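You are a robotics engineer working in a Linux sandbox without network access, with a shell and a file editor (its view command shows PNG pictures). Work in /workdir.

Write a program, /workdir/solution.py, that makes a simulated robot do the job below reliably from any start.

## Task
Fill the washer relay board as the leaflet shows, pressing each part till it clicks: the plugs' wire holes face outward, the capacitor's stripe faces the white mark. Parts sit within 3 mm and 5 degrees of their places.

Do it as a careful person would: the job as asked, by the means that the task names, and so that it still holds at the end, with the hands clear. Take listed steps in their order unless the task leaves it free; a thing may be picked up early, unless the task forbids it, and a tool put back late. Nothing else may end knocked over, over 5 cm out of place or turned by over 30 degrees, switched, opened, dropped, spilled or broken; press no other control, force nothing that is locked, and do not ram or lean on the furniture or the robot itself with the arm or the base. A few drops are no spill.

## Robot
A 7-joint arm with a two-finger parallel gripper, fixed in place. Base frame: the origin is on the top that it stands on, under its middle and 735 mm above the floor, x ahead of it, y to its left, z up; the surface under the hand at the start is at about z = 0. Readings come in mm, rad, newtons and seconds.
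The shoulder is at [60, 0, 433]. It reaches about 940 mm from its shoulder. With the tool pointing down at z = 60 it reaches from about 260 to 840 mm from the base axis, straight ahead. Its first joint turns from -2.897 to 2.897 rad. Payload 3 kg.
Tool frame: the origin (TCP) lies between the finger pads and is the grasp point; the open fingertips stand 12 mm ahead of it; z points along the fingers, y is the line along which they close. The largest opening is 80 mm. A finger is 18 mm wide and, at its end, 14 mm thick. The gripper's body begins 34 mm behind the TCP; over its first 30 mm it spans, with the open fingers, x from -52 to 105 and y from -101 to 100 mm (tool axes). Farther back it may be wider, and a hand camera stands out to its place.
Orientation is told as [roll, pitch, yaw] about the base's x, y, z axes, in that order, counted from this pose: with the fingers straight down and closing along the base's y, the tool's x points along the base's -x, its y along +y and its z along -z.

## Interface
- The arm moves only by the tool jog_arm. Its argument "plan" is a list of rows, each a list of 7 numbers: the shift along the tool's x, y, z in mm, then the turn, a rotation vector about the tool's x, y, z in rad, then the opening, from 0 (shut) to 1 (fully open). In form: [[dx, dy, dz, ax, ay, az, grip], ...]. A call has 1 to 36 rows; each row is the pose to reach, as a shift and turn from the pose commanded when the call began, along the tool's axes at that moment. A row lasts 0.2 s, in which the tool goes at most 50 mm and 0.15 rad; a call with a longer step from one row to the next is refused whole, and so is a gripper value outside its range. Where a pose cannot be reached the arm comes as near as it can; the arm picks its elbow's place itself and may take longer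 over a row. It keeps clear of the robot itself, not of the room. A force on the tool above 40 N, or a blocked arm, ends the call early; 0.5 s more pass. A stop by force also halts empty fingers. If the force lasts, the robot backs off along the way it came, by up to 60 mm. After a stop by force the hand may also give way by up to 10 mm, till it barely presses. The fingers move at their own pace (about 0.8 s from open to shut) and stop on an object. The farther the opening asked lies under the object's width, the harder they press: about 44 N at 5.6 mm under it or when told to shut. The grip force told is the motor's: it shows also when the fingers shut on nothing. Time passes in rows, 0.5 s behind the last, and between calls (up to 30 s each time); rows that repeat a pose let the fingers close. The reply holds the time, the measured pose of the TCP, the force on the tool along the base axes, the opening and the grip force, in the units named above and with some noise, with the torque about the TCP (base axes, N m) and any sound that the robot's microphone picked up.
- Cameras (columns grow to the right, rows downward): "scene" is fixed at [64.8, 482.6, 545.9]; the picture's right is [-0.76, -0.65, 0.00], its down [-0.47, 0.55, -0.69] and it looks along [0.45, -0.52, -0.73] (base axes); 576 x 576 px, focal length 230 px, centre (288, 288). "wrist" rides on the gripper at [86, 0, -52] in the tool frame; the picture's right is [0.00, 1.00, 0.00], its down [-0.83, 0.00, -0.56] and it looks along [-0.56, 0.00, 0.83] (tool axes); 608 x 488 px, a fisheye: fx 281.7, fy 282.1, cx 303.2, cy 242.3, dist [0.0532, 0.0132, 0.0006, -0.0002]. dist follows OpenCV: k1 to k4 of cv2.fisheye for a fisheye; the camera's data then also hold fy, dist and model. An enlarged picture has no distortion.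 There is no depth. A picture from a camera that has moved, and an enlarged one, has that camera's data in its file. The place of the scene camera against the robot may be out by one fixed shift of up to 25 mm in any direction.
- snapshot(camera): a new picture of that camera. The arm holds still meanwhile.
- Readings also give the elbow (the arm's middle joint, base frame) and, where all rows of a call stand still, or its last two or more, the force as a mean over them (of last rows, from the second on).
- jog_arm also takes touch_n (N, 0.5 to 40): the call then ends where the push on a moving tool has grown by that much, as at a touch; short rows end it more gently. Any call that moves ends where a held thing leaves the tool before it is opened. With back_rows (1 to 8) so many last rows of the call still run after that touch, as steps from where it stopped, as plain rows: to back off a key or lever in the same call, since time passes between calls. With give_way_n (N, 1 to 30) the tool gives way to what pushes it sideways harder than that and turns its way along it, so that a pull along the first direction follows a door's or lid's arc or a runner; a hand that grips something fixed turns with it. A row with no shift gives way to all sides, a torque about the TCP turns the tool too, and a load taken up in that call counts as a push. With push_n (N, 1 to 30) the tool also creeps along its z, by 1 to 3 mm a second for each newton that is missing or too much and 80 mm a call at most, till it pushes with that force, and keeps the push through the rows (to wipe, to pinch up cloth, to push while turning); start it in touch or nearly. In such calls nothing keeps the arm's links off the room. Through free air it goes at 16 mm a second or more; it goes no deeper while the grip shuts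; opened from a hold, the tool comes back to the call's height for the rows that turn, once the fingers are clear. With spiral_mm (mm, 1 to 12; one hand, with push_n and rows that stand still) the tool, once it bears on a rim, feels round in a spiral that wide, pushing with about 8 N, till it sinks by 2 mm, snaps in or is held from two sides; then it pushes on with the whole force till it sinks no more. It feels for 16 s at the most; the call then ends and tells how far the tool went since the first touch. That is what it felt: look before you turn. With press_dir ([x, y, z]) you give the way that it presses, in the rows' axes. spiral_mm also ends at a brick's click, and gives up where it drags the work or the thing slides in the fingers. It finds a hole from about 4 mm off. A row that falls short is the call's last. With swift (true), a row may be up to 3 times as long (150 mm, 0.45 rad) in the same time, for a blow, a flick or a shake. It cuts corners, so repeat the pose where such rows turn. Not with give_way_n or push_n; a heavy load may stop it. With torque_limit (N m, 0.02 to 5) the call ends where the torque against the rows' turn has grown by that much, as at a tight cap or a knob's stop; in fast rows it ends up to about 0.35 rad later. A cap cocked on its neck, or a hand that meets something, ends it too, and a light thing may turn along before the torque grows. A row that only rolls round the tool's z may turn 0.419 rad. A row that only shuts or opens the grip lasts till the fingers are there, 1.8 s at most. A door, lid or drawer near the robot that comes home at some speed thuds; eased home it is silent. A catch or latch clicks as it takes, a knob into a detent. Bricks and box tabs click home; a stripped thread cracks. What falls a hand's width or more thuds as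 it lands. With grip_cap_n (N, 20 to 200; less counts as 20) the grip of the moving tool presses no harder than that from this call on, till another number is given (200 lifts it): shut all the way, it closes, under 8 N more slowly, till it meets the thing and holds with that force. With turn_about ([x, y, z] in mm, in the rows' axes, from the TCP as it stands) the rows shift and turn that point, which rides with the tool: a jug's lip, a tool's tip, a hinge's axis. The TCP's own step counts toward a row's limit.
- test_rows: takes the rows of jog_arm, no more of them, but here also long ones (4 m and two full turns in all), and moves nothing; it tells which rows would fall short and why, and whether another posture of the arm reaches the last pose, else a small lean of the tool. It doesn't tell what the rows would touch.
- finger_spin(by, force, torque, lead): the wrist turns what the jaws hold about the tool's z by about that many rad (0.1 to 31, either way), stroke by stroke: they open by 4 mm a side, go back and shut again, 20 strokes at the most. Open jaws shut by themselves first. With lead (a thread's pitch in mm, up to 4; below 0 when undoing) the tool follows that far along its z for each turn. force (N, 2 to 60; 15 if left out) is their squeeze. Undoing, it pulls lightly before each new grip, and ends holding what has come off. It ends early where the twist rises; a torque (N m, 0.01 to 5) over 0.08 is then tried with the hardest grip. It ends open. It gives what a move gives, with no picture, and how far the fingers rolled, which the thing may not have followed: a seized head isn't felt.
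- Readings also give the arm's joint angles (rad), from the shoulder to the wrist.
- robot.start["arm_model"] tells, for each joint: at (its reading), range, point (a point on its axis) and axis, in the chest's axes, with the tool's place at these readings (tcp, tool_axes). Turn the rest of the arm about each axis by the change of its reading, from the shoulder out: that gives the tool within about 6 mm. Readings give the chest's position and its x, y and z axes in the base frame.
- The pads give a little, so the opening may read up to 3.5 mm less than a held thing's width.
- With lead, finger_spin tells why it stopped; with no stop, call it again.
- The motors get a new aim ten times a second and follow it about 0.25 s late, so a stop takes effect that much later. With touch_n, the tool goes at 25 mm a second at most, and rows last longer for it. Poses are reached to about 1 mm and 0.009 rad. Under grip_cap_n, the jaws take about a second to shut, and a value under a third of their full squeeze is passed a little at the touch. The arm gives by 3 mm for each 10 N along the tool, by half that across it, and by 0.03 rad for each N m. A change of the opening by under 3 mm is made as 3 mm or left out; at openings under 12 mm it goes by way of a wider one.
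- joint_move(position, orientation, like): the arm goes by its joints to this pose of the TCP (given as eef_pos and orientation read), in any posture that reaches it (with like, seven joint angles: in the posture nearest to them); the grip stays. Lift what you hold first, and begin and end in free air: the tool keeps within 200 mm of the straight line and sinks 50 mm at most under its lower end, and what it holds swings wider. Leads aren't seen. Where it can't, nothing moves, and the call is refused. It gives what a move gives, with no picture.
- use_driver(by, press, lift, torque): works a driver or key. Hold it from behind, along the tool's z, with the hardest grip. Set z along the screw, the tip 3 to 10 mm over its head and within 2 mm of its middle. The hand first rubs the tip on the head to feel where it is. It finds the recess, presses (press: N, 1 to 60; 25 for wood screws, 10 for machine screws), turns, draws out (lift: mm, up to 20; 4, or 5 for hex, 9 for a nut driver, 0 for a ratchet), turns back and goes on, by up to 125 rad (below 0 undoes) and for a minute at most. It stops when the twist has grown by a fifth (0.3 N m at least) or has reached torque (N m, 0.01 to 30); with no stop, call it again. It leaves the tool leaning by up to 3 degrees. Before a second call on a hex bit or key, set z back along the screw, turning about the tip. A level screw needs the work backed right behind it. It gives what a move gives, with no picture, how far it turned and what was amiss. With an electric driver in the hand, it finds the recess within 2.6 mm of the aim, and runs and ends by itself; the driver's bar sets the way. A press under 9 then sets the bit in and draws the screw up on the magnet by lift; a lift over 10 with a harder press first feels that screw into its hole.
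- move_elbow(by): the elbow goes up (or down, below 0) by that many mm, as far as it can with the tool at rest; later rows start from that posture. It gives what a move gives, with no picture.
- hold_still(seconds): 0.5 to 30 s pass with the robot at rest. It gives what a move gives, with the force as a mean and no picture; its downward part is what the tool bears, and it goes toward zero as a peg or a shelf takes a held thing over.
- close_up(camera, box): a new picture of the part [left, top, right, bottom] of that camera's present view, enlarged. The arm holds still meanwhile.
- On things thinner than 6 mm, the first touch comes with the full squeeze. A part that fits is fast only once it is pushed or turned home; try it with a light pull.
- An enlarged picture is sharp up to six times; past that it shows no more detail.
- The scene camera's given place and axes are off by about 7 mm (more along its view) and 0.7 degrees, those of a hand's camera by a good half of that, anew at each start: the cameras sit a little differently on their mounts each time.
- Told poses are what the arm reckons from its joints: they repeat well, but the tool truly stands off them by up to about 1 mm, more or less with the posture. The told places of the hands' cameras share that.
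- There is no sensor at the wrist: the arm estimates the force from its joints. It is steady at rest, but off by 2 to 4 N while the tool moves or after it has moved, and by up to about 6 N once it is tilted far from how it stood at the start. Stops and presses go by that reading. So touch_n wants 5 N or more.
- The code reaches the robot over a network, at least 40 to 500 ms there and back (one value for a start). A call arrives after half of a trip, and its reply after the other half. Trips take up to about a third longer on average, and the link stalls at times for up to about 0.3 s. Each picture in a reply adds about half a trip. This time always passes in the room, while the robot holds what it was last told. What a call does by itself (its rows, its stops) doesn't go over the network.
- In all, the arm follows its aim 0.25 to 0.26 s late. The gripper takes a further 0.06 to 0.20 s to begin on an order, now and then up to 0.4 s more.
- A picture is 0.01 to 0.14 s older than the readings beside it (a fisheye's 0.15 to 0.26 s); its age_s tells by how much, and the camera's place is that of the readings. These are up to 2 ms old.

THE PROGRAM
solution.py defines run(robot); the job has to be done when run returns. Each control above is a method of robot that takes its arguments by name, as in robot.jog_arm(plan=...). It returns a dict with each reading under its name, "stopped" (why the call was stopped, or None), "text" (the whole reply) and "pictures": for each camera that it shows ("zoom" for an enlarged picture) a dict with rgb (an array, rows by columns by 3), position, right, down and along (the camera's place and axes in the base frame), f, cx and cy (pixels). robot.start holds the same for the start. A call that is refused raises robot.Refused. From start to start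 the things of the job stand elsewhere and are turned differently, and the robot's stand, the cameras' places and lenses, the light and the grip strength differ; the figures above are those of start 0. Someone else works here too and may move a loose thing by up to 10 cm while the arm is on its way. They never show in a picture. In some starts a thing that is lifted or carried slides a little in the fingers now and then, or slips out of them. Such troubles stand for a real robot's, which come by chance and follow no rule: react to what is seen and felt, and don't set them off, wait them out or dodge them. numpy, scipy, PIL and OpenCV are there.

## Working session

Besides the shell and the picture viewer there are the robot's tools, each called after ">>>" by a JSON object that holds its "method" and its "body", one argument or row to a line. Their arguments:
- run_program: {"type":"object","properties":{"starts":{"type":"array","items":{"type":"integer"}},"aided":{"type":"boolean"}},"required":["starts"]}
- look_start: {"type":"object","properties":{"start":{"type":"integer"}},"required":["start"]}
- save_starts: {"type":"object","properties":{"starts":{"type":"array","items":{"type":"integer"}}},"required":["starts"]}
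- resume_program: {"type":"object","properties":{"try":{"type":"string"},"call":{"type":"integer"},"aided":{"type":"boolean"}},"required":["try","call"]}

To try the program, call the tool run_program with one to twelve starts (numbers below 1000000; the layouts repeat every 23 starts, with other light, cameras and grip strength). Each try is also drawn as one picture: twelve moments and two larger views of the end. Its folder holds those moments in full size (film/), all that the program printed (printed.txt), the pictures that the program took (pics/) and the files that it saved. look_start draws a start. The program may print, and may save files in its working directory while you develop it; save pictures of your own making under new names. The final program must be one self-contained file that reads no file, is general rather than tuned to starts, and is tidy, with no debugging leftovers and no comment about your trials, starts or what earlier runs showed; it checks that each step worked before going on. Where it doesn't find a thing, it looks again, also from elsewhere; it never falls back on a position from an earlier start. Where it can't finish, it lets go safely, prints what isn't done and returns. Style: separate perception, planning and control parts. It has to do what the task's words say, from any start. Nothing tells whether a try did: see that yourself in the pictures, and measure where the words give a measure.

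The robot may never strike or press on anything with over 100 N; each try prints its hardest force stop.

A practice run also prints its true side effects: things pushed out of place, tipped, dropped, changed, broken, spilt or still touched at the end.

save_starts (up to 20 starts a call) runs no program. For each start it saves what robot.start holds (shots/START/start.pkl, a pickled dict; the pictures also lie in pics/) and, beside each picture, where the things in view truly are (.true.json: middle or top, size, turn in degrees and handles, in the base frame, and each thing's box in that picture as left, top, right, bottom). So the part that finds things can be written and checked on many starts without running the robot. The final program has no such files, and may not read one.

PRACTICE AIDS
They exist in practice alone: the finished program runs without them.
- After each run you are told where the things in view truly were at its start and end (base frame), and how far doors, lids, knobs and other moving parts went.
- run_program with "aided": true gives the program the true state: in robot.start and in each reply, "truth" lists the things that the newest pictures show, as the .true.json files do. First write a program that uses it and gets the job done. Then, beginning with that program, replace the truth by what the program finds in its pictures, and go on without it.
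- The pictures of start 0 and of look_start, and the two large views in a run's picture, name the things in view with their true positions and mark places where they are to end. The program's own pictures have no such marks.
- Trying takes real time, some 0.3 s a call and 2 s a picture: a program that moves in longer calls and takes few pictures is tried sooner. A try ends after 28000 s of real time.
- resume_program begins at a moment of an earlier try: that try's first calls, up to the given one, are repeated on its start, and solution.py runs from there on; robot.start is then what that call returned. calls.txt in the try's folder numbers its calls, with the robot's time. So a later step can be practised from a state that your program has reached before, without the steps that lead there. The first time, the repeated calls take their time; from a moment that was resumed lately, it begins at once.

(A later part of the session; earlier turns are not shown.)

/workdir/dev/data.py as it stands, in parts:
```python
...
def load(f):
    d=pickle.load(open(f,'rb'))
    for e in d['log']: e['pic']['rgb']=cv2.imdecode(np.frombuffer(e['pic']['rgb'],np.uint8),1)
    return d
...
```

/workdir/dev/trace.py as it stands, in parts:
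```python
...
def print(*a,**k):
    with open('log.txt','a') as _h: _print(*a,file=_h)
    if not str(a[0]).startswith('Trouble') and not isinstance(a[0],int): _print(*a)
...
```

>>> {"method": "run_program", "body": {
  "starts": [274,297,253,254,255,256,257,259,261,262,263,275]
}}

```text
start 274: the program ran to its end; ended at 1875 s after 1019 calls; force stops 1, the hardest at 40 N; side effects: none; picture: runs/022_start274/film.png
truly, at the start (base frame, mm): small transformer middle [-9.0, 377.0, 22.0], turned -45.0 degrees; can capacitor middle [331.0, 81.0, 18.0], turned 159.0 degrees; heat sink middle [-76.0, 370.0, 17.0], turned -49.0 degrees; heater relay middle [409.0, -80.0, 16.0], turned 19.0 degrees; cube relay middle [21.0, 402.0, 17.0], turned 137.0 degrees; cube relay middle [35.0, 332.0, 20.0], turned 135.0 degrees; cube relay middle [418.0, -25.0, 17.0], turned 171.0 degrees; round buzzer middle [76.0, 354.0, 17.0], turned -16.0 degrees; fuse carrier middle [363.0, 49.0, 15.0], turned -36.0 degrees; red terminal plug middle [403.0, -177.0, 7.0], turned -60.0 degrees; white terminal plug middle [-157.0, 319.0, 7.0], turned -22.0 degrees; blue terminal plug middle [253.0, 45.0, 16.0], turned 124.0 degrees; washer relay board middle [173.0, 152.0, 22.0], turned -45.0 degrees; relay fixture plate middle [173.0, 152.0, 13.0], turned -45.0 degrees; relay board leaflet middle [588.0, 81.0, 133.0], turned -38.0 degrees
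truly, at the end (base frame, mm): small transformer middle [153.0, 231.0, 35.0], turned -47.0 degrees; can capacitor middle [187.0, 197.0, 37.0], turned -48.0 degrees; heat sink middle [217.0, 164.0, 35.0], turned -48.0 degrees; heater relay middle [249.0, 128.0, 33.0], turned -48.0 degrees; cube relay middle [187.0, 137.0, 33.0], turned 132.0 degrees; cube relay middle [127.0, 204.0, 33.0], turned 132.0 degrees; cube relay middle [157.0, 171.0, 33.0], turned -48.0 degrees; round buzzer middle [219.0, 102.0, 30.0], turned -119.0 degrees; fuse carrier middle [94.0, 180.0, 31.0], turned -47.0 degrees; red terminal plug middle [125.0, 146.0, 32.0], turned -48.0 degrees; white terminal plug middle [155.0, 114.0, 32.0], turned -48.0 degrees; blue terminal plug middle [187.0, 77.0, 32.0], turned -48.0 degrees; washer relay board middle [172.0, 157.0, 22.0], turned -48.0 degrees; relay fixture plate middle [172.0, 156.0, 13.0], turned -48.0 degrees
The board is filled.

start 297: the program ran to its end; ended at 1920 s after 1041 calls; force stops 0; side effects: none; picture: runs/022_start297/film.png
truly, at the start (base frame, mm): small transformer middle [-9.0, 377.0, 22.0], turned -45.0 degrees; can capacitor middle [331.0, 81.0, 18.0], turned 159.0 degrees; heat sink middle [-76.0, 370.0, 17.0], turned -49.0 degrees; heater relay middle [409.0, -80.0, 16.0], turned 19.0 degrees; cube relay middle [21.0, 402.0, 17.0], turned 137.0 degrees; cube relay middle [35.0, 332.0, 20.0], turned 135.0 degrees; cube relay middle [418.0, -25.0, 17.0], turned 171.0 degrees; round buzzer middle [76.0, 354.0, 17.0], turned -16.0 degrees; fuse carrier middle [363.0, 49.0, 15.0], turned -36.0 degrees; red terminal plug middle [403.0, -177.0, 7.0], turned -60.0 degrees; white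 terminal plug middle [-157.0, 319.0, 7.0], turned -22.0 degrees; blue terminal plug middle [253.0, 45.0, 16.0], turned 124.0 degrees; relay board leaflet middle [588.0, 81.0, 133.0], turned -38.0 degrees; washer relay board middle [173.0, 152.0, 22.0], turned -45.0 degrees; relay fixture plate middle [173.0, 152.0, 13.0], turned -45.0 degrees
truly, at the end (base frame, mm): small transformer middle [156.0, 230.0, 35.0], turned -48.0 degrees; can capacitor middle [190.0, 195.0, 37.0], turned -49.0 degrees; heat sink middle [219.0, 162.0, 35.0], turned -48.0 degrees; heater relay middle [251.0, 126.0, 33.0], turned -49.0 degrees; cube relay middle [159.0, 169.0, 33.0], turned 132.0 degrees; cube relay middle [129.0, 203.0, 33.0], turned 132.0 degrees; cube relay middle [189.0, 136.0, 33.0], turned -48.0 degrees; round buzzer middle [221.0, 100.0, 30.0], turned -121.0 degrees; fuse carrier middle [97.0, 180.0, 31.0], turned -47.0 degrees; red terminal plug middle [127.0, 145.0, 32.0], turned -48.0 degrees; white terminal plug middle [156.0, 112.0, 32.0], turned -48.0 degrees; blue terminal plug middle [189.0, 76.0, 32.0], turned -48.0 degrees; washer relay board middle [175.0, 155.0, 22.0], turned -48.0 degrees; relay fixture plate middle [175.0, 155.0, 13.0], turned -48.0 degrees
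The board is filled.

start 253: the program ran to its end; ended at 1738 s after 1009 calls; force stops 0; side effects: none; picture: runs/022_start253/film.png
truly, at the start (base frame, mm): small transformer middle [62.0, 306.0, 22.0], turned -45.0 degrees; can capacitor middle [393.0, 18.0, 18.0], turned 61.0 degrees; heat sink middle [98.0, 272.0, 17.0], turned -152.0 degrees; heater relay middle [457.0, -131.0, 16.0], turned -10.0 degrees; cube relay middle [153.0, 306.0, 8.0], turned 158.0 degrees; cube relay middle [-10.0, 332.0, 11.0], turned -154.0 degrees; cube relay middle [398.0, -125.0, 17.0], turned 77.0 degrees; round buzzer middle [101.0, 350.0, 8.0], turned -19.0 degrees; fuse carrier middle [380.0, -100.0, 18.0], turned 45.0 degrees; red terminal plug middle [451.0, -208.0, 7.0], turned -64.0 degrees; white terminal plug middle [-29.0, 298.0, 7.0], turned -137.0 degrees; blue terminal plug middle [398.0, -52.0, 16.0], turned -136.0 degrees; yellow towel middle [598.0, -232.0, 24.0], its own corners [[551.0, -160.0, 3.0], [655.0, -183.0, 5.0], [727.0, -315.0, 13.0], [569.0, -170.0, 40.0]], 24% lying open; relay board leaflet middle [655.0, 54.0, 133.0], turned -33.0 degrees; insulating tape middle [841.0, -346.0, 235.0], turned 45.0 degrees; washer relay board middle [244.0, 81.0, 22.0], turned -45.0 degrees
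truly, at the end (base frame, mm): small transformer middle [231.0, 158.0, 35.0], turned -48.0 degrees; can capacitor middle [264.0, 123.0, 37.0], turned -48.0 degrees; heat sink middle [294.0, 90.0, 35.0], turned -49.0 degrees; heater relay middle [326.0, 54.0, 33.0], turned 132.0 degrees; cube relay middle [204.0, 132.0, 33.0], turned -49.0 degrees; cube relay middle [234.0, 98.0, 33.0], turned 132.0 degrees; cube relay middle [264.0, 64.0, 33.0], turned 132.0 degrees; round buzzer middle [295.0, 28.0, 30.0], turned -99.0 degrees; fuse carrier middle [171.0, 108.0, 31.0], turned -49.0 degrees; red terminal plug middle [202.0, 74.0, 32.0], turned -49.0 degrees; white terminal plug middle [231.0, 41.0, 32.0], turned -48.0 degrees; blue terminal plug middle [263.0, 4.0, 32.0], turned -49.0 degrees; washer relay board middle [249.0, 83.0, 22.0], turned -49.0 degrees; relay fixture plate middle [249.0, 83.0, 13.0], turned -49.0 degrees; relay board leaflet middle [655.0, 54.0, 133.0], turned -33.0 degrees
The board is filled.

start 254: the program ran to its end; ended at 1611 s after 966 calls; force stops 0; side effects: none; picture: runs/022_start254/film.png
truly, at the start (base frame, mm): small transformer middle [44.0, 330.0, 22.0], turned 128.0 degrees; can capacitor middle [313.0, 40.0, 18.0], turned 131.0 degrees; heat sink middle [-75.0, 330.0, 12.0], turned -156.0 degrees; heater relay middle [418.0, -146.0, 16.0], turned -81.0 degrees; cube relay middle [117.0, 251.0, 20.0], turned 135.0 degrees; cube relay middle [71.0, 297.0, 20.0], turned 135.0 degrees; cube relay middle [369.0, -75.0, 17.0], turned 39.0 degrees; round buzzer middle [110.0, 346.0, 8.0], turned 123.0 degrees; fuse carrier middle [474.0, -78.0, 15.0], turned 16.0 degrees; red terminal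 plug middle [410.0, -97.0, 16.0], turned 21.0 degrees; white terminal plug middle [-29.0, 375.0, 7.0], turned -132.0 degrees; blue terminal plug middle [311.0, -55.0, 16.0], turned -76.0 degrees; relay board leaflet middle [660.0, 113.0, 133.0], turned -55.0 degrees; washer relay board middle [209.0, 117.0, 22.0], turned -45.0 degrees; relay fixture plate middle [209.0, 117.0, 13.0], turned -45.0 degrees; yellow towel middle [562.0, -197.0, 24.0], its own corners [[516.0, -125.0, 3.0], [619.0, -148.0, 5.0], [692.0, -280.0, 13.0], [534.0, -134.0, 40.0]], 24% lying open
truly, at the end (base frame, mm): small transformer middle [190.0, 191.0, 35.0], turned 133.0 degrees; can capacitor middle [225.0, 157.0, 37.0], turned -47.0 degrees; heat sink middle [255.0, 125.0, 35.0], turned -47.0 degrees; heater relay middle [288.0, 89.0, 33.0], turned -47.0 degrees; cube relay middle [164.0, 163.0, 33.0], turned 133.0 degrees; cube relay middle [195.0, 131.0, 33.0], turned 133.0 degrees; cube relay middle [226.0, 98.0, 33.0], turned -47.0 degrees; round buzzer middle [259.0, 63.0, 30.0], turned -168.0 degrees; fuse carrier middle [132.0, 139.0, 31.0], turned -47.0 degrees; red terminal plug middle [164.0, 105.0, 32.0], turned -47.0 degrees; white terminal plug middle [194.0, 73.0, 32.0], turned -47.0 degrees; blue terminal plug middle [227.0, 38.0, 32.0], turned -47.0 degrees; washer relay board middle [211.0, 117.0, 22.0], turned -47.0 degrees; relay fixture plate middle [210.0, 116.0, 13.0], turned -47.0 degrees
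The board is filled.

start 255: the program ran to its end; ended at 1605 s after 1009 calls; force stops 0; side effects: none; picture: runs/022_start255/film.png
truly, at the start (base frame, mm): small transformer middle [493.0, 164.0, 22.0], turned -131.0 degrees; can capacitor middle [220.0, -134.0, 18.0], turned -40.0 degrees; heat sink middle [547.0, 184.0, 17.0], turned -40.0 degrees; heater relay middle [50.0, -255.0, 16.0], turned 141.0 degrees; cube relay middle [507.0, 70.0, 17.0], turned -46.0 degrees; cube relay middle [515.0, 205.0, 17.0], turned -161.0 degrees; cube relay middle [159.0, -229.0, 17.0], turned 2.0 degrees; round buzzer middle [384.0, 104.0, 17.0], turned 45.0 degrees; fuse carrier middle [111.0, -156.0, 15.0], turned 163.0 degrees; red terminal plug middle [102.0, -262.0, 16.0], turned 71.0 degrees; white terminal plug middle [488.0, 230.0, 16.0], turned 22.0 degrees; blue terminal plug middle [166.0, -145.0, 16.0], turned 10.0 degrees; relay board leaflet middle [292.0, -445.0, 133.0], turned -118.0 degrees; washer relay board middle [293.0, -32.0, 22.0], turned -135.0 degrees; relay fixture plate middle [293.0, -32.0, 13.0], turned -135.0 degrees
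truly, at the end (base frame, mm): small transformer middle [375.0, -16.0, 35.0], turned -136.0 degrees; can capacitor middle [342.0, -52.0, 37.0], turned -133.0 degrees; heat sink middle [311.0, -83.0, 35.0], turned -136.0 degrees; heater relay middle [276.0, -117.0, 33.0], turned 45.0 degrees; cube relay middle [283.0, -54.0, 33.0], turned 45.0 degrees; cube relay middle [347.0, 9.0, 33.0], turned 45.0 degrees; cube relay middle [315.0, -23.0, 33.0], turned -135.0 degrees; round buzzer middle [249.0, -88.0, 30.0], turned -26.0 degrees; fuse carrier middle [321.0, 40.0, 31.0], turned 45.0 degrees; red terminal plug middle [289.0, 8.0, 32.0], turned -135.0 degrees; white terminal plug middle [258.0, -23.0, 32.0], turned -135.0 degrees; blue terminal plug middle [223.0, -58.0, 32.0], turned -135.0 degrees; washer relay board middle [301.0, -39.0, 22.0], turned -135.0 degrees; relay fixture plate middle [301.0, -39.0, 13.0], turned -135.0 degrees
The board is filled.

start 256: the program ran to its end; ended at 2115 s after 1094 calls; force stops 0; side effects: none; picture: runs/022_start256/film.png
truly, at the start (base frame, mm): small transformer middle [7.0, 348.0, 14.0], turned -146.0 degrees; can capacitor middle [381.0, 22.0, 18.0], turned -170.0 degrees; heat sink middle [30.0, 273.0, 17.0], turned 59.0 degrees; heater relay middle [462.0, -191.0, 11.0], turned 44.0 degrees; cube relay middle [130.0, 321.0, 13.0], turned 165.0 degrees; cube relay middle [106.0, 262.0, 20.0], turned 135.0 degrees; cube relay middle [479.0, -52.0, 17.0], turned -50.0 degrees; round buzzer middle [113.0, 360.0, 8.0], turned 144.0 degrees; fuse carrier middle [420.0, -86.0, 15.0], turned 86.0 degrees; red terminal plug middle [426.0, -146.0, 19.0], turned -135.0 degrees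; white terminal plug middle [-56.0, 275.0, 7.0], turned 174.0 degrees; blue terminal plug middle [349.0, -40.0, 16.0], turned 108.0 degrees; yellow towel middle [598.0, -232.0, 24.0], its own corners [[551.0, -160.0, 3.0], [655.0, -183.0, 5.0], [727.0, -315.0, 13.0], [569.0, -170.0, 40.0]], 24% lying open; relay board leaflet middle [662.0, 58.0, 133.0], turned -41.0 degrees; washer relay board middle [244.0, 81.0, 22.0], turned -45.0 degrees; relay fixture plate middle [244.0, 81.0, 13.0], turned -45.0 degrees
truly, at the end (base frame, mm): small transformer middle [233.0, 149.0, 35.0], turned 132.0 degrees; can capacitor middle [267.0, 114.0, 37.0], turned -48.0 degrees; heat sink middle [296.0, 82.0, 35.0], turned 132.0 degrees; heater relay middle [329.0, 45.0, 33.0], turned 132.0 degrees; cube relay middle [237.0, 88.0, 33.0], turned -49.0 degrees; cube relay middle [206.0, 122.0, 33.0], turned 132.0 degrees; cube relay middle [267.0, 55.0, 33.0], turned -48.0 degrees; round buzzer middle [299.0, 19.0, 30.0], turned 30.0 degrees; fuse carrier middle [174.0, 98.0, 31.0], turned 132.0 degrees; red terminal plug middle [205.0, 64.0, 32.0], turned -49.0 degrees; white terminal plug middle [234.0, 31.0, 32.0], turned -49.0 degrees; blue terminal plug middle [267.0, -5.0, 32.0], turned -49.0 degrees; washer relay board middle [252.0, 74.0, 22.0], turned -48.0 degrees; relay fixture plate middle [252.0, 74.0, 13.0], turned -48.0 degrees; relay board leaflet middle [662.0, 58.0, 133.0], turned -41.0 degrees
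The board is filled.

start 257: the program ran to its end; ended at 1752 s after 903 calls; force stops 0; side effects: none; picture: runs/022_start257/film.png
truly, at the start (base frame, mm): small transformer middle [260.0, 173.0, 22.0], turned -90.0 degrees; can capacitor middle [372.0, -453.0, 9.0], turned -47.0 degrees; heat sink middle [164.0, 233.0, 14.0], turned 24.0 degrees; heater relay middle [98.0, -509.0, 7.0], turned 21.0 degrees; cube relay middle [269.0, 110.0, 17.0], turned -118.0 degrees; cube relay middle [252.0, 241.0, 8.0], turned -126.0 degrees; cube relay middle [260.0, -340.0, 20.0], turned 90.0 degrees; round buzzer middle [198.0, 45.0, 17.0], turned 90.0 degrees; fuse carrier middle [208.0, -330.0, 15.0], turned -48.0 degrees; red terminal plug middle [193.0, -428.0, 16.0], turned -176.0 degrees; white terminal plug middle [213.0, 205.0, 16.0], turned 180.0 degrees; blue terminal plug middle [307.0, -334.0, 16.0], turned 77.0 degrees; relay board leaflet middle [547.0, -345.0, 133.0], turned -86.0 degrees; washer relay board middle [230.0, -115.0, 22.0], turned -90.0 degrees; relay fixture plate middle [230.0, -115.0, 13.0], turned -90.0 degrees; yellow towel middle [259.0, -587.0, 24.0], its own corners [[277.0, -503.0, 3.0], [333.0, -593.0, 5.0], [291.0, -737.0, 13.0], [282.0, -522.0, 40.0]], 24% lying open
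truly, at the end (base frame, mm): small transformer middle [266.0, -47.0, 35.0], turned -90.0 degrees; can capacitor middle [268.0, -95.0, 37.0], turned -90.0 degrees; heat sink middle [268.0, -139.0, 35.0], turned -89.0 degrees; heater relay middle [268.0, -188.0, 33.0], turned -90.0 degrees; cube relay middle [228.0, -139.0, 33.0], turned 90.0 degrees; cube relay middle [228.0, -94.0, 33.0], turned -90.0 degrees; cube relay middle [228.0, -49.0, 33.0], turned 90.0 degrees; round buzzer middle [228.0, -187.0, 30.0], turned 27.0 degrees; fuse carrier middle [188.0, -45.0, 31.0], turned -90.0 degrees; red terminal plug middle [188.0, -91.0, 32.0], turned -90.0 degrees; white terminal plug middle [188.0, -135.0, 32.0], turned -90.0 degrees; blue terminal plug middle [188.0, -184.0, 32.0], turned -91.0 degrees; washer relay board middle [230.0, -115.0, 22.0], turned -90.0 degrees; relay fixture plate middle [230.0, -115.0, 13.0], turned -90.0 degrees; relay board leaflet middle [547.0, -345.0, 133.0], turned -86.0 degrees
The board is filled.

start 259: the program ran to its end; ended at 1679 s after 923 calls; force stops 0; side effects: none; picture: runs/022_start259/film.png
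truly, at the start (base frame, mm): small transformer middle [26.0, 342.0, 22.0], turned -45.0 degrees; can capacitor middle [460.0, -10.0, 15.0], turned 44.0 degrees; heat sink middle [27.0, 253.0, 22.0], turned 45.0 degrees; heater relay middle [427.0, -97.0, 16.0], turned -164.0 degrees; cube relay middle [117.0, 251.0, 20.0], turned 135.0 degrees; cube relay middle [71.0, 297.0, 20.0], turned 135.0 degrees; cube relay middle [459.0, -57.0, 17.0], turned 118.0 degrees; round buzzer middle [75.0, 376.0, 8.0], turned 154.0 degrees; fuse carrier middle [373.0, -74.0, 15.0], turned 13.0 degrees; red terminal plug middle [403.0, -225.0, 7.0], turned 26.0 degrees; white terminal plug middle [-107.0, 309.0, 7.0], turned -62.0 degrees; blue terminal plug middle [351.0, 65.0, 16.0], turned 172.0 degrees; relay board leaflet middle [632.0, 85.0, 133.0], turned -61.0 degrees; yellow towel middle [562.0, -197.0, 24.0], its own corners [[516.0, -125.0, 3.0], [619.0, -148.0, 5.0], [692.0, -280.0, 13.0], [534.0, -134.0, 40.0]], 24% lying open; washer relay board middle [209.0, 117.0, 22.0], turned -45.0 degrees
truly, at the end (base frame, mm): small transformer middle [194.0, 195.0, 35.0], turned -47.0 degrees; can capacitor middle [228.0, 162.0, 37.0], turned -47.0 degrees; heat sink middle [258.0, 129.0, 35.0], turned -47.0 degrees; heater relay middle [291.0, 93.0, 33.0], turned -47.0 degrees; cube relay middle [167.0, 168.0, 33.0], turned 133.0 degrees; cube relay middle [198.0, 135.0, 33.0], turned 133.0 degrees; cube relay middle [228.0, 102.0, 33.0], turned 133.0 degrees; round buzzer middle [261.0, 67.0, 30.0], turned 17.0 degrees; fuse carrier middle [135.0, 144.0, 31.0], turned -47.0 degrees; red terminal plug middle [166.0, 110.0, 32.0], turned -47.0 degrees; white terminal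 plug middle [196.0, 78.0, 32.0], turned -47.0 degrees; blue terminal plug middle [230.0, 42.0, 32.0], turned -47.0 degrees; washer relay board middle [214.0, 121.0, 22.0], turned -47.0 degrees; relay fixture plate middle [213.0, 121.0, 13.0], turned -47.0 degrees; relay board leaflet middle [632.0, 85.0, 133.0], turned -61.0 degrees
The board is filled.

start 261: the program ran to its end; ended at 1843 s after 1081 calls; force stops 0; side effects: none; picture: runs/022_start261/film.png
truly, at the start (base frame, mm): small transformer middle [257.0, 216.0, 22.0], turned 87.0 degrees; can capacitor middle [153.0, -304.0, 18.0], turned -73.0 degrees; heat sink middle [239.0, 173.0, 17.0], turned 91.0 degrees; heater relay middle [260.0, -455.0, 14.0], turned -90.0 degrees; cube relay middle [286.0, 99.0, 17.0], turned 90.0 degrees; cube relay middle [212.0, 231.0, 12.0], turned -132.0 degrees; cube relay middle [247.0, -337.0, 17.0], turned 7.0 degrees; round buzzer middle [335.0, 151.0, 8.0], turned -85.0 degrees; fuse carrier middle [230.0, -390.0, 15.0], turned -26.0 degrees; red terminal plug middle [206.0, -444.0, 16.0], turned -28.0 degrees; white terminal plug middle [198.0, 170.0, 19.0], turned -90.0 degrees; blue terminal plug middle [159.0, -266.0, 16.0], turned -169.0 degrees; washer relay board middle [230.0, -115.0, 22.0], turned -90.0 degrees; relay fixture plate middle [230.0, -115.0, 13.0], turned -90.0 degrees; relay board leaflet middle [548.0, -352.0, 133.0], turned -94.0 degrees
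truly, at the end (base frame, mm): small transformer middle [266.0, -47.0, 35.0], turned 90.0 degrees; can capacitor middle [268.0, -95.0, 37.0], turned -90.0 degrees; heat sink middle [268.0, -139.0, 35.0], turned 90.0 degrees; heater relay middle [268.0, -188.0, 33.0], turned -90.0 degrees; cube relay middle [228.0, -139.0, 33.0], turned -91.0 degrees; cube relay middle [228.0, -49.0, 33.0], turned -90.0 degrees; cube relay middle [228.0, -94.0, 33.0], turned -90.0 degrees; round buzzer middle [228.0, -187.0, 30.0], turned 165.0 degrees; fuse carrier middle [188.0, -45.0, 31.0], turned -90.0 degrees; red terminal plug middle [188.0, -91.0, 32.0], turned -91.0 degrees; white terminal plug middle [188.0, -135.0, 32.0], turned -90.0 degrees; blue terminal plug middle [188.0, -184.0, 32.0], turned -91.0 degrees; washer relay board middle [230.0, -115.0, 22.0], turned -90.0 degrees; relay fixture plate middle [230.0, -115.0, 13.0], turned -90.0 degrees; relay board leaflet middle [548.0, -352.0, 133.0], turned -94.0 degrees
The board is filled.

start 262: the program ran to its end; ended at 1240 s after 799 calls; force stops 0; side effects: none; picture: runs/022_start262/film.png
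truly, at the start (base frame, mm): small transformer middle [250.0, 219.0, 22.0], turned -161.0 degrees; can capacitor middle [198.0, -303.0, 18.0], turned -72.0 degrees; heat sink middle [177.0, 235.0, 12.0], turned -11.0 degrees; heater relay middle [260.0, -405.0, 20.0], turned 0.0 degrees; cube relay middle [260.0, 45.0, 20.0], turned 90.0 degrees; cube relay middle [230.0, 164.0, 17.0], turned 163.0 degrees; cube relay middle [303.0, -385.0, 17.0], turned 12.0 degrees; round buzzer middle [299.0, 115.0, 17.0], turned 4.0 degrees; fuse carrier middle [179.0, -357.0, 15.0], turned 128.0 degrees; red terminal plug middle [209.0, -414.0, 16.0], turned -3.0 degrees; white terminal plug middle [198.0, 170.0, 19.0], turned -90.0 degrees; blue terminal plug middle [132.0, -295.0, 10.0], turned 66.0 degrees; relay board leaflet middle [481.0, -420.0, 133.0], turned -85.0 degrees; washer relay board middle [230.0, -115.0, 22.0], turned -90.0 degrees; relay fixture plate middle [230.0, -115.0, 13.0], turned -90.0 degrees
truly, at the end (base frame, mm): small transformer middle [266.0, -47.0, 35.0], turned 90.0 degrees; can capacitor middle [268.0, -95.0, 37.0], turned -90.0 degrees; heat sink middle [268.0, -139.0, 35.0], turned -90.0 degrees; heater relay middle [268.0, -188.0, 33.0], turned -90.0 degrees; cube relay middle [228.0, -49.0, 33.0], turned 90.0 degrees; cube relay middle [228.0, -94.0, 33.0], turned -90.0 degrees; cube relay middle [228.0, -139.0, 33.0], turned -90.0 degrees; round buzzer middle [228.0, -187.0, 30.0], turned -52.0 degrees; fuse carrier middle [188.0, -45.0, 31.0], turned -90.0 degrees; red terminal plug middle [188.0, -91.0, 32.0], turned -90.0 degrees; white terminal plug middle [188.0, -135.0, 32.0], turned -90.0 degrees; blue terminal plug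 middle [188.0, -184.0, 32.0], turned -90.0 degrees; washer relay board middle [230.0, -115.0, 22.0], turned -90.0 degrees; relay fixture plate middle [230.0, -115.0, 13.0], turned -90.0 degrees; relay board leaflet middle [481.0, -420.0, 133.0], turned -85.0 degrees
The board is filled.

start 263: the program ran to its end; ended at 1603 s after 912 calls; force stops 0; side effects: none; picture: runs/022_start263/film.png
truly, at the start (base frame, mm): small transformer middle [260.0, 73.0, 22.0], turned -90.0 degrees; can capacitor middle [330.0, -565.0, 9.0], turned -33.0 degrees; heat sink middle [188.0, 99.0, 17.0], turned 92.0 degrees; heater relay middle [221.0, -518.0, 16.0], turned -45.0 degrees; cube relay middle [260.0, -55.0, 20.0], turned 90.0 degrees; cube relay middle [260.0, 10.0, 20.0], turned 90.0 degrees; cube relay middle [181.0, -472.0, 17.0], turned -115.0 degrees; round buzzer middle [198.0, -55.0, 17.0], turned 90.0 degrees; fuse carrier middle [198.0, -440.0, 18.0], turned 0.0 degrees; red terminal plug middle [181.0, -539.0, 16.0], turned -58.0 degrees; white terminal plug middle [222.0, 88.0, 16.0], turned -10.0 degrees; blue terminal plug middle [170.0, -399.0, 16.0], turned 123.0 degrees; washer relay board middle [230.0, -215.0, 22.0], turned -90.0 degrees; relay fixture plate middle [230.0, -215.0, 13.0], turned -90.0 degrees
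truly, at the end (base frame, mm): small transformer middle [266.0, -147.0, 35.0], turned -90.0 degrees; can capacitor middle [268.0, -195.0, 37.0], turned -90.0 degrees; heat sink middle [268.0, -239.0, 35.0], turned 90.0 degrees; heater relay middle [268.0, -288.0, 33.0], turned -90.0 degrees; cube relay middle [228.0, -149.0, 33.0], turned 90.0 degrees; cube relay middle [228.0, -239.0, 33.0], turned 90.0 degrees; cube relay middle [228.0, -194.0, 33.0], turned 90.0 degrees; round buzzer middle [228.0, -287.0, 30.0], turned 90.0 degrees; fuse carrier middle [188.0, -145.0, 31.0], turned -90.0 degrees; red terminal plug middle [188.0, -191.0, 32.0], turned -90.0 degrees; white terminal plug middle [188.0, -235.0, 32.0], turned -90.0 degrees; blue terminal plug middle [188.0, -284.0, 32.0], turned -90.0 degrees; washer relay board middle [230.0, -215.0, 22.0], turned -90.0 degrees; relay fixture plate middle [230.0, -215.0, 13.0], turned -90.0 degrees; relay board leaflet middle [516.0, -533.0, 133.0], turned -107.0 degrees
The board is filled.

start 275: the program ran to its end; ended at 1454 s after 942 calls; force stops 0; side effects: none; picture: runs/022_start275/film.png
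truly, at the start (base frame, mm): small transformer middle [250.0, 449.0, 22.0], turned 157.0 degrees; can capacitor middle [244.0, -3.0, 18.0], turned -18.0 degrees; heat sink middle [198.0, 410.0, 22.0], turned 0.0 degrees; heater relay middle [260.0, -105.0, 20.0], turned 0.0 degrees; cube relay middle [303.0, 499.0, 17.0], turned -79.0 degrees; cube relay middle [253.0, 513.0, 17.0], turned 81.0 degrees; cube relay middle [291.0, -56.0, 17.0], turned 68.0 degrees; round buzzer middle [198.0, 345.0, 17.0], turned 90.0 degrees; fuse carrier middle [194.0, -86.0, 15.0], turned -104.0 degrees; red terminal plug middle [218.0, -134.0, 16.0], turned 67.0 degrees; white terminal plug middle [213.0, 519.0, 16.0], turned -107.0 degrees; blue terminal plug middle [168.0, 53.0, 16.0], turned -148.0 degrees; washer relay board middle [230.0, 185.0, 22.0], turned -90.0 degrees; relay fixture plate middle [230.0, 185.0, 13.0], turned -90.0 degrees; relay board leaflet middle [503.0, -165.0, 133.0], turned -97.0 degrees
truly, at the end (base frame, mm): small transformer middle [277.0, 251.0, 35.0], turned 89.0 degrees; can capacitor middle [277.0, 202.0, 37.0], turned -91.0 degrees; heat sink middle [276.0, 159.0, 35.0], turned -91.0 degrees; heater relay middle [275.0, 110.0, 33.0], turned 88.0 degrees; cube relay middle [236.0, 159.0, 33.0], turned 88.0 degrees; cube relay middle [239.0, 249.0, 33.0], turned 89.0 degrees; cube relay middle [237.0, 204.0, 33.0], turned -91.0 degrees; round buzzer middle [235.0, 111.0, 30.0], turned 33.0 degrees; fuse carrier middle [199.0, 254.0, 31.0], turned 89.0 degrees; red terminal plug middle [198.0, 208.0, 32.0], turned -91.0 degrees; white terminal plug middle [197.0, 164.0, 32.0], turned -92.0 degrees; blue terminal plug middle [195.0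, 115.0, 32.0], turned -91.0 degrees; washer relay board middle [239.0, 183.0, 22.0], turned -91.0 degrees; relay fixture plate middle [239.0, 183.0, 13.0], turned -91.0 degrees
The board is filled.
```

```bash
cd /workdir; rm -rf src_022; cp -r src src_022; ls runs/022_start274 | head -20; grep -n -E "^Trouble|Traceback|NO WAY|NONE|FAIL|finds_seated|40 N|plan_nudge" runs/022_*/log.txt | cut -c1-190 | sed 's#runs/022_##'; grep -h real runs/022_*/log.txt
```

```text
calls.txt
film
film.png
log.txt
pics
printed.txt
solution.py
trace.pkl
start254/log.txt:3:11 go_look NO WAY to (205 119 27) from (1.035 -0.169 0.103 2.244 0.384 1.466 0.665) w 80.0 hand 37 arm 24
start254/log.txt:64:Trouble: the arm didn't get there (the held thing left the tool; the commanded pose is now the measured one).
start254/log.txt:66:226 go_look NO WAY to (209 117 27) from (0.394 0.511 -0.201 2.683 1.972 0.112 -0.846) w 40.0 hand 17 arm 119
start254/log.txt:75:Trouble: the heat sink isn't as it was.
start254/log.txt:77:247 go_look NO WAY to (209 117 27) from (1.463 0.459 0.251 2.651 -1.182 0.119 0.883) w 43.0 hand 14 arm 46
start254/log.txt:140:Trouble: the place for the heater relay isn't free.
start254/log.txt:288:956 go_look NO WAY to (209 116 27) from (0.456 0.534 0.169 2.639 -1.918 0.093 -1.379) w 0.0 hand 8 arm 54
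start256/log.txt:50:196 gripped heater relay w 0.0 expect 22.0..25.5 FAIL 
start256/log.txt:51:Trouble: the fingers didn't close on the heater relay as they should.
start256/log.txt:140:Trouble: the transformer isn't as it was.
start256/log.txt:176:Trouble: the heater relay isn't as it was.
start259/log.txt:3:11 go_look NO WAY to (206 110 27) from (0.759 -0.101 0.442 2.142 0.279 1.573 0.422) w 80.0 hand 37 arm 10
start259/log.txt:202:Trouble: the blue plug isn't as it was.
start259/log.txt:267:913 go_look NO WAY to (212 121 27) from (1.176 0.511 -0.225 2.857 -0.457 -0.248 -2.468) w 0.0 hand 8 arm 26
start261/log.txt:65:Trouble: the fingers met something on their way to the capacitor.
start261/log.txt:132:Trouble: the heat sink didn't come up.
start261/log.txt:144:Trouble: the place for the heat sink isn't free.
start261/log.txt:167:Trouble: the cube relay isn't as it was.
start261/log.txt:221:Trouble: the arm didn't get there (the held thing left the tool; the commanded pose is now the measured one).
start262/log.txt:103:Trouble: the heat sink sits badly in the fingers.
start263/log.txt:109:Trouble: the heat sink isn't as it was.
start263/log.txt:141:Trouble: the arm didn't get there (the held thing left the tool; the commanded pose is now the measured one).
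start263/log.txt:193:665 gripped buzzer w 0.0 expect 16.0..16.0 FAIL 
start263/log.txt:194:Trouble: the fingers didn't close on the buzzer as they should.
start274/log.txt:3:11 go_look NO WAY to (167 154 27) from (1.190 0.106 0.403 1.902 -0.113 1.667 -0.124) w 80.0 hand 37 arm 72
start274/log.txt:74:265 go_look NO WAY to (158 147 27) from (-0.290 0.522 -0.112 2.653 -1.005 -0.068 0.058) w 0.0 hand 12 arm 82
start274/log.txt:169:562     jog_arm {} [250.3, 201.8, 43.4] F [-0.1, 1.0, 0.0] w 26.0 sed its limit at 40 N (the readings are from after the stop)  
start274/log.txt:218:736 plan_move == J3 blue plug NONE [7s]
start274/log.txt:219:736 plan_move == - blue plug NONE [8s]
start274/log.txt:220:736 plan_nudge stroke blue plug (36.0 0.0 0.0) tilt -14 [36s]
start274/log.txt:289:986 go_look NO WAY to (161 150 27) from (1.471 0.607 0.005 2.560 0.058 -0.033 -2.323) w 0.0 hand 7 arm 91
start274/log.txt:298:1010 go_look NO WAY to (171 156 27) from (0.853 0.641 0.257 2.510 -1.578 0.154 -1.246) w 0.0 hand 6 arm 90
start275/log.txt:182:659 plan_move == J3 blue plug NONE [6s]
start297/log.txt:3:11 go_look NO WAY to (169 155 27) from (1.133 0.072 0.267 1.946 0.154 1.623 0.323) w 79.9 hand 37 arm 15
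start297/log.txt:72:254 go_look NO WAY to (162 150 27) from (-0.276 0.529 -0.143 2.658 -1.009 -0.094 0.070) w 0.0 hand 11 arm 79
start297/log.txt:224:758 plan_move == J3 blue plug NONE [9s]
start297/log.txt:225:758 plan_move == - blue plug NONE [7s]
start297/log.txt:226:758 plan_nudge stroke blue plug (24.0 0.0 0.0) tilt -26 [24s]
start297/log.txt:295:1009 go_look NO WAY to (167 153 27) from (1.353 0.597 -0.035 2.613 -0.260 -0.082 -2.128) w 0.0 hand 7 arm 123
start297/log.txt:305:1033 go_look NO WAY to (175 157 27) from (0.771 0.553 0.234 2.592 -1.606 0.131 -1.299) w 0.0 hand 8 arm 59
1008 real 3259 cpu 436 robot 1738.0 MB 338
965 real 2864 cpu 423 robot 1610.5 MB 334
1008 real 2566 cpu 318 robot 1604.7 MB 338
1094 real 3422 cpu 576 robot 2115.1 MB 334
901 real 2906 cpu 286 robot 1751.4 MB 340
922 real 2828 cpu 392 robot 1678.9 MB 336
1079 real 3399 cpu 587 robot 1843.3 MB 335
799 real 2231 cpu 273 robot 1240.3 MB 332
911 real 2672 cpu 265 robot 1603.0 MB 335
1019 real 3039 cpu 464 robot 1875.3 MB 332
939 real 2347 cpu 304 robot 1454.1 MB 334
1041 real 3107 cpu 448 robot 1919.8 MB 328
```

```bash
cd /workdir && f(){ echo "## $1"; sed -n "$2p" runs/022_start$1/log.txt | grep -v -E "read_shape|fit_board" | cut -c1-175; }; f 274 160,172; f 254 133,150; f 261 58,70; f 261 126,152; f 262 98,112; f 256 45,60; f 263 186,206; f 274 218,232
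```

```text
## 274
539 inspect cube relay SURE 2/2 0.80 (264.7 -241.9 12.2) tilt 0 yaw -48.9
539 plan_move == K2 cube relay FIT tilt 0>0 open 33 to (250 202 42) 
543 relocate cube relay 0.84 d(0.7 0.2 0.0) 0.6 
555 locate_held cube relay 0.68 d(-0.1 -0.1 -0.1)(-0.0 0.0 -0.0) 
559     jog_arm {'touch_n': 8.0} [249.3, 201.6, 46.2] F [-1.2, 0.2, 1.1] w 18.2 row 7: the force on the tool changed by as much as was asked  
560     jog_arm {'push_n': 28} [250.4, 201.9, 43.3] F [-1.6, 0.7, -1.7] w 18.2 in row 4: it sank and bears again, or is held from two sides snap [1.1, 0.1, -3.1]
560 press 0.4 off (0.8 0.2)
562     jog_arm {} [250.3, 201.8, 43.4] F [-0.1, 1.0, 0.0] w 26.0 sed its limit at 40 N (the readings are from after the stop)  
563 plan_move == K3 cube relay SET tilt -14>-14 open 37 to (120 418 16) [5s]
568 relocate cube relay 0.81 d(-1.8 -0.4 -0.0) 0.2 
575 locate_held cube relay 0.76 d(-0.1 0.1 -0.1)(0.0 0.6 0.0) 
## 254
435     jog_arm {'touch_n': 8.0} [279.5, 248.9, 43.4] F [0.2, 0.6, 0.2] w 26.9 ow 10: the force on the tool changed by as much as was asked  
436     jog_arm {'touch_n': 29.0} [279.5, 249.2, 42.2] F [0.3, 0.6, 1.5] w 26.9 ow 11: the force on the tool changed by as much as was asked snap 
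436 press -0.2 off (0.2 0.7)
439 plan_move == K4 heater relay SET tilt -26>47 open 42 to (378 -213 17) [9s]
446 relocate heater relay 0.83 d(-2.4 0.8 -0.0) 1.8 
455 locate_held heater relay 0.73 d(-2.1 -0.2 2.0)(-0.0 -0.3 -0.0) 
456     jog_arm {'touch_n': 10.0} [377.9, -212.6, 42.3] F [2.5, 0.3, 0.7] w 0.0 stopped in row 4: the held thing left the tool  
Trouble: the place for the heater relay isn't free.
463 measure_board stroke-> (14,91,-15.1)
469 scan heater:0.92(412 -188)
476 inspect heater relay SURE 2/2 0.90 (411.9 -188.0 7.2) tilt 90 yaw -21.7
476 plan_move == K4 heater relay SET tilt 0>0 open 36 to (368 -212 16) [3s]
480 relocate heater relay 0.96 d(-0.2 -0.2 0.0) 0.2 
487 locate_held heater relay 0.83 d(-0.1 0.4 -0.0)(0.0 0.1 0.0) 
489     jog_arm {'touch_n': 6} [368.2, -212.9, 17.1] F [0.9, -1.6, 0.1] w 21.2 row 6: the force on the tool changed by as much as was asked  
## 261
205 orient cube relay 0.00 9.00 
208 inspect cube relay SURE 3/3 0.85 (286.7 98.8 16.4) tilt 90 yaw 89.1
208 plan_move == C1 capacitor SET tilt 46>-31 open 32 to (55 -396 26) 
215 relocate capacitor 0.84 d(0.2 0.3 -0.0) 0.6 
217     jog_arm {'touch_n': 9.0} [145.8, -306.5, 28.0] F [-0.9, 0.1, 1.9] w 32.0 row 6: the force on the tool changed by as much as was asked  
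Trouble: the fingers met something on their way to the capacitor.
219     jog_arm {'touch_n': 20} [145.8, -305.6, 75.7] F [0.9, -0.5, -0.9] w 32.0   
226 measure_board stroke-> (-0,0,-0.0)
## 261
416     jog_arm {'touch_n': 8.0} [267.6, -188.3, 42.6] F [1.3, -1.3, 1.9] w 27.4 ow 10: the force on the tool changed by as much as was asked  
417     jog_arm {'touch_n': 29.0} [267.8, -188.8, 41.0] F [1.1, -1.9, 2.6] w 27.4 ow 12: the force on the tool changed by as much as was asked snap 
417 press -0.5 off (0.3 -0.5)
420 plan_move == HS heat sink SET tilt 0>0 open 51 to (441 18 19) [5s]
425 relocate heat sink 0.80 d(-0.0 -0.7 0.0) 0.1 
429     jog_arm {} [239.4, 172.8, 51.0] F [0.4, -2.1, -0.5] w 9.0 stopped in row 3: the held thing left the tool  
Trouble: the heat sink didn't come up.
431     jog_arm {'touch_n': 20} [239.3, 172.4, 95.8] F [0.9, -1.0, -1.1] w 40.0   
435 measure_board stroke-> (0,0,-0.0)
455 scan heat s:0.86(240 175)
463 inspect heat sink SURE 2/2 0.80 (240.4 174.5 17.0) tilt 90 yaw 93.4
463 plan_move == HS heat sink SET tilt 14>14 open 48 to (441 18 21) [6s]
467 relocate heat sink 0.78 d(0.3 -0.4 0.0) 0.3 
475 locate_held heat sink 0.15 d(-1.1 0.1 1.3)(0.0 -0.0 0.0) 
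476     jog_arm {'touch_n': 10.0} [440.6, 17.9, 31.5] F [0.2, -0.8, 1.1] w 0.0 stopped in row 6: the held thing left the tool  
Trouble: the place for the heat sink isn't free.
481 measure_board stroke-> (-0,0,0.0)
490 scan heat s:0.89(439 20)
497 inspect heat sink SURE 2/2 0.85 (437.9 20.0 8.0) tilt 90 yaw 77.5
497 plan_move == HS heat sink SET tilt -26>47 open 42 to (433 25 19) 
504 relocate heat sink 0.85 d(0.9 -0.5 0.0) 0.0 
## 262
361 inspect heat sink SURE 2/2 0.74 (441.4 165.2 13.0) tilt 4 yaw -162.3
361 plan_move == HS heat sink FIT tilt 0>0 open 42 to (267 -139 46) 
365 relocate heat sink 0.77 d(-0.3 -0.1 0.0) 0.2 
373 locate_held heat sink 0.40 d(-0.1 0.3 -0.1)(0.0 0.0 0.0) 
Trouble: the heat sink sits badly in the fingers.
377 locate_held heat sink 0.46 d(-0.0 0.4 -0.0)(0.0 0.0 0.0) 
379     jog_arm {'touch_n': 6} [439.2, -41.5, 24.4] F [-1.9, -0.6, -0.6] w 27.3 row 6: the force on the tool changed by as much as was asked  
383     jog_arm {'touch_n': 20} [439.1, -41.5, 86.9] F [-1.0, -0.4, 0.6] w 44.3   
389 measure_board stroke-> (0,0,-0.0)
398 inspect heat sink SURE 2/2 0.84 (440.8 -41.2 13.0) tilt 0 yaw -90.5
398 plan_move == HS heat sink FIT tilt 0>0 open 30 to (267 -140 42) 
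## 256
187 inspect white plug SURE 2/2 0.80 (-56.4 274.4 7.1) tilt 90 yaw 173.0
187 plan_slide [(-108, 45, 40, '28'), (0, -80, 70, '-14')] grief 18.6 [39s]
187 plan_move == - heater relay SET tilt 0>0 open 40 to (358 -290 24) [5s]
193 relocate heater relay 0.94 d(-0.2 0.1 -0.0) 0.2 
196 gripped heater relay w 0.0 expect 22.0..25.5 FAIL 
Trouble: the fingers didn't close on the heater relay as they should.
199     jog_arm {'touch_n': 20} [460.9, -189.9, 93.0] F [0.0, 2.2, -0.3] w 40.0   
205 measure_board stroke-> (0,-0,0.0)
212 inspect heater relay LOST unsure 0/2 0.91 (461.7 -190.6 10.8) tilt 116 yaw -136.8
212 plan_slide [(-108, 45, 30, '28'), (-108, 45, 10, '-14'), (0, -80, 70, '-14')] grief 18.6 [57s]
212 plan_move == - capacitor SET tilt -26>47 open 32 to (358 265 26) 
219 relocate capacitor 0.85 d(0.3 -1.1 -0.0) 0.4 
## 263
645 locate_held fuse carrier 0.84 d(-0.0 -0.1 -0.0)(0.0 0.0 -0.0) 
649     jog_arm {'touch_n': 8.0} [186.7, -145.8, 45.1] F [2.5, 0.9, 2.0] w 24.0 ow 10: the force on the tool changed by as much as was asked  
650     jog_arm {'touch_n': 29.0} [187.1, -145.8, 44.0] F [0.5, -0.1, -1.2] w 24.0 ow 12: the force on the tool changed by as much as was asked snap 
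650 press 0.8 off (0.1 -0.2)
653 plan_move == BZ buzzer SET tilt -27>-27 open 30 to (439 -140 22) [8s]
662 relocate buzzer 0.81 d(-0.8 0.6 -0.0) 0.0 
665 gripped buzzer w 0.0 expect 16.0..16.0 FAIL 
Trouble: the fingers didn't close on the buzzer as they should.
668     jog_arm {'touch_n': 20} [195.9, -55.5, 74.3] F [0.8, 1.3, -1.6] w 30.1   
672 measure_board stroke-> (0,-1,0.0)
679 inspect buzzer LOST unsure 0/2 0.86 (195.5 -55.3 17.0) tilt 0 yaw 2.9
698 scan buzzer:0.83(255 -72) buzzer:0.55(225 -144) buzzer:0.57(163 -33) buzzer:0.82(143 -55) buzzer:0.68(143 99)
707 inspect buzzer SURE 2/2 0.86 (254.6 -73.4 17.0) tilt 0 yaw -1.2
707 plan_move == BZ buzzer FIT tilt 0>0 open 30 to (227 -287 42) 
713 relocate buzzer 0.89 d(-0.0 0.6 -0.0) 0.0 
## 274
736 plan_move == J3 blue plug NONE [7s]
736 plan_move == - blue plug NONE [8s]
736 plan_nudge stroke blue plug (36.0 0.0 0.0) tilt -14 [36s]
752 inspect blue plug SURE 2/2 0.84 (276.8 47.8 15.5) tilt 90 yaw 90.6
752 plan_move == J3 blue plug SET tilt 0>0 open 33 to (311 -70 25) 
757 relocate blue plug 0.93 d(0.2 1.2 0.0) 0.7 
764 locate_held blue plug 0.86 d(0.0 0.1 -0.1)(0.0 -0.1 0.0) 
766     jog_arm {'touch_n': 6} [310.4, -70.3, 25.6] F [-1.9, -0.3, 1.0] w 18.1 row 6: the force on the tool changed by as much as was asked  
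776 inspect blue plug SURE 2/2 0.78 (308.9 -70.0 15.5) tilt 90 yaw 60.6
776 plan_move == J3 blue plug SET tilt -30>47 open 37 to (316 -60 25) 
780 relocate blue plug 0.76 d(-1.6 0.0 0.0) 0.6 
```

```bash
cd /workdir && ls start0/pics shots/0/pics 2>/dev/null; python3 - <<'EOF'
import json,glob
f=sorted(glob.glob('/workdir/shots/0/pics/*true.json'))[0]
d=json.load(open(f)); print(type(d), list(d) if isinstance(d,dict) else len(d))
th=d['things'] if isinstance(d,dict) else d
for t in th:
    if 'board' in t['name'] or 'plate' in t['name'] or 'capac' in t['name']: print(t)
print({k for t in th for k in t})
if isinstance(d,dict):
    for k in d:
        if k!='things': print(k,str(d[k])[:400])
EOF
ls runs/022_start274/film; ls runs/022_start274/pics | tail -3
```

```text
shots/0/pics:
000_scene.json
000_scene.png
000_scene.true.json
000_wrist.json
000_wrist.png
000_wrist.true.json

start0/pics:
000_scene.json
000_scene.png
000_wrist.json
000_wrist.png
<class 'dict'> ['time_s', 'things']
{'name': 'can capacitor', 'centre': [393.0, 18.0, 18.0], 'size': [18.0, 18.0, 30.0], 'yaw': 61.0, 'tilt': 90, 'foot_top_z': [9.0, 27.0], 'box': [303, 274, 311, 284]}
{'name': 'relay board leaflet', 'centre': [655.0, 54.0, 133.0], 'size': [420.0, 193.0, 265.0], 'yaw': -33.0, 'tilt': 0, 'foot_top_z': [0.0, 265.0], 'box': [212, 164, 286, 301]}
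{'name': 'washer relay board', 'centre': [244.0, 81.0, 22.0], 'size': [200.0, 120.0, 10.0], 'yaw': -45.0, 'tilt': 0, 'foot_top_z': [17.0, 27.0], 'box': [309, 288, 360, 344]}
{'name': 'relay fixture plate', 'centre': [244.0, 81.0, 13.0], 'size': [670.0, 160.0, 26.0], 'yaw': -45.0, 'tilt': 0, 'foot_top_z': [0.0, 26.0], 'box': [296, 247, 409, 459]}
{'own_corners', 'size', 'yaw', 'foot_top_z', 'centre', 'tilt', 'box', 'corners', 'lies_open', 'name', 'top_z'}
time_s 0.0
00_0s.png
01_37s.png
02_130s.png
03_192s.png
04_307s.png
05_425s.png
06_689s.png
07_945s.png
08_1162s.png
09_1361s.png
10_1675s.png
11_1875s.png
990_zoom.png
995_zoom.json
995_zoom.png
```

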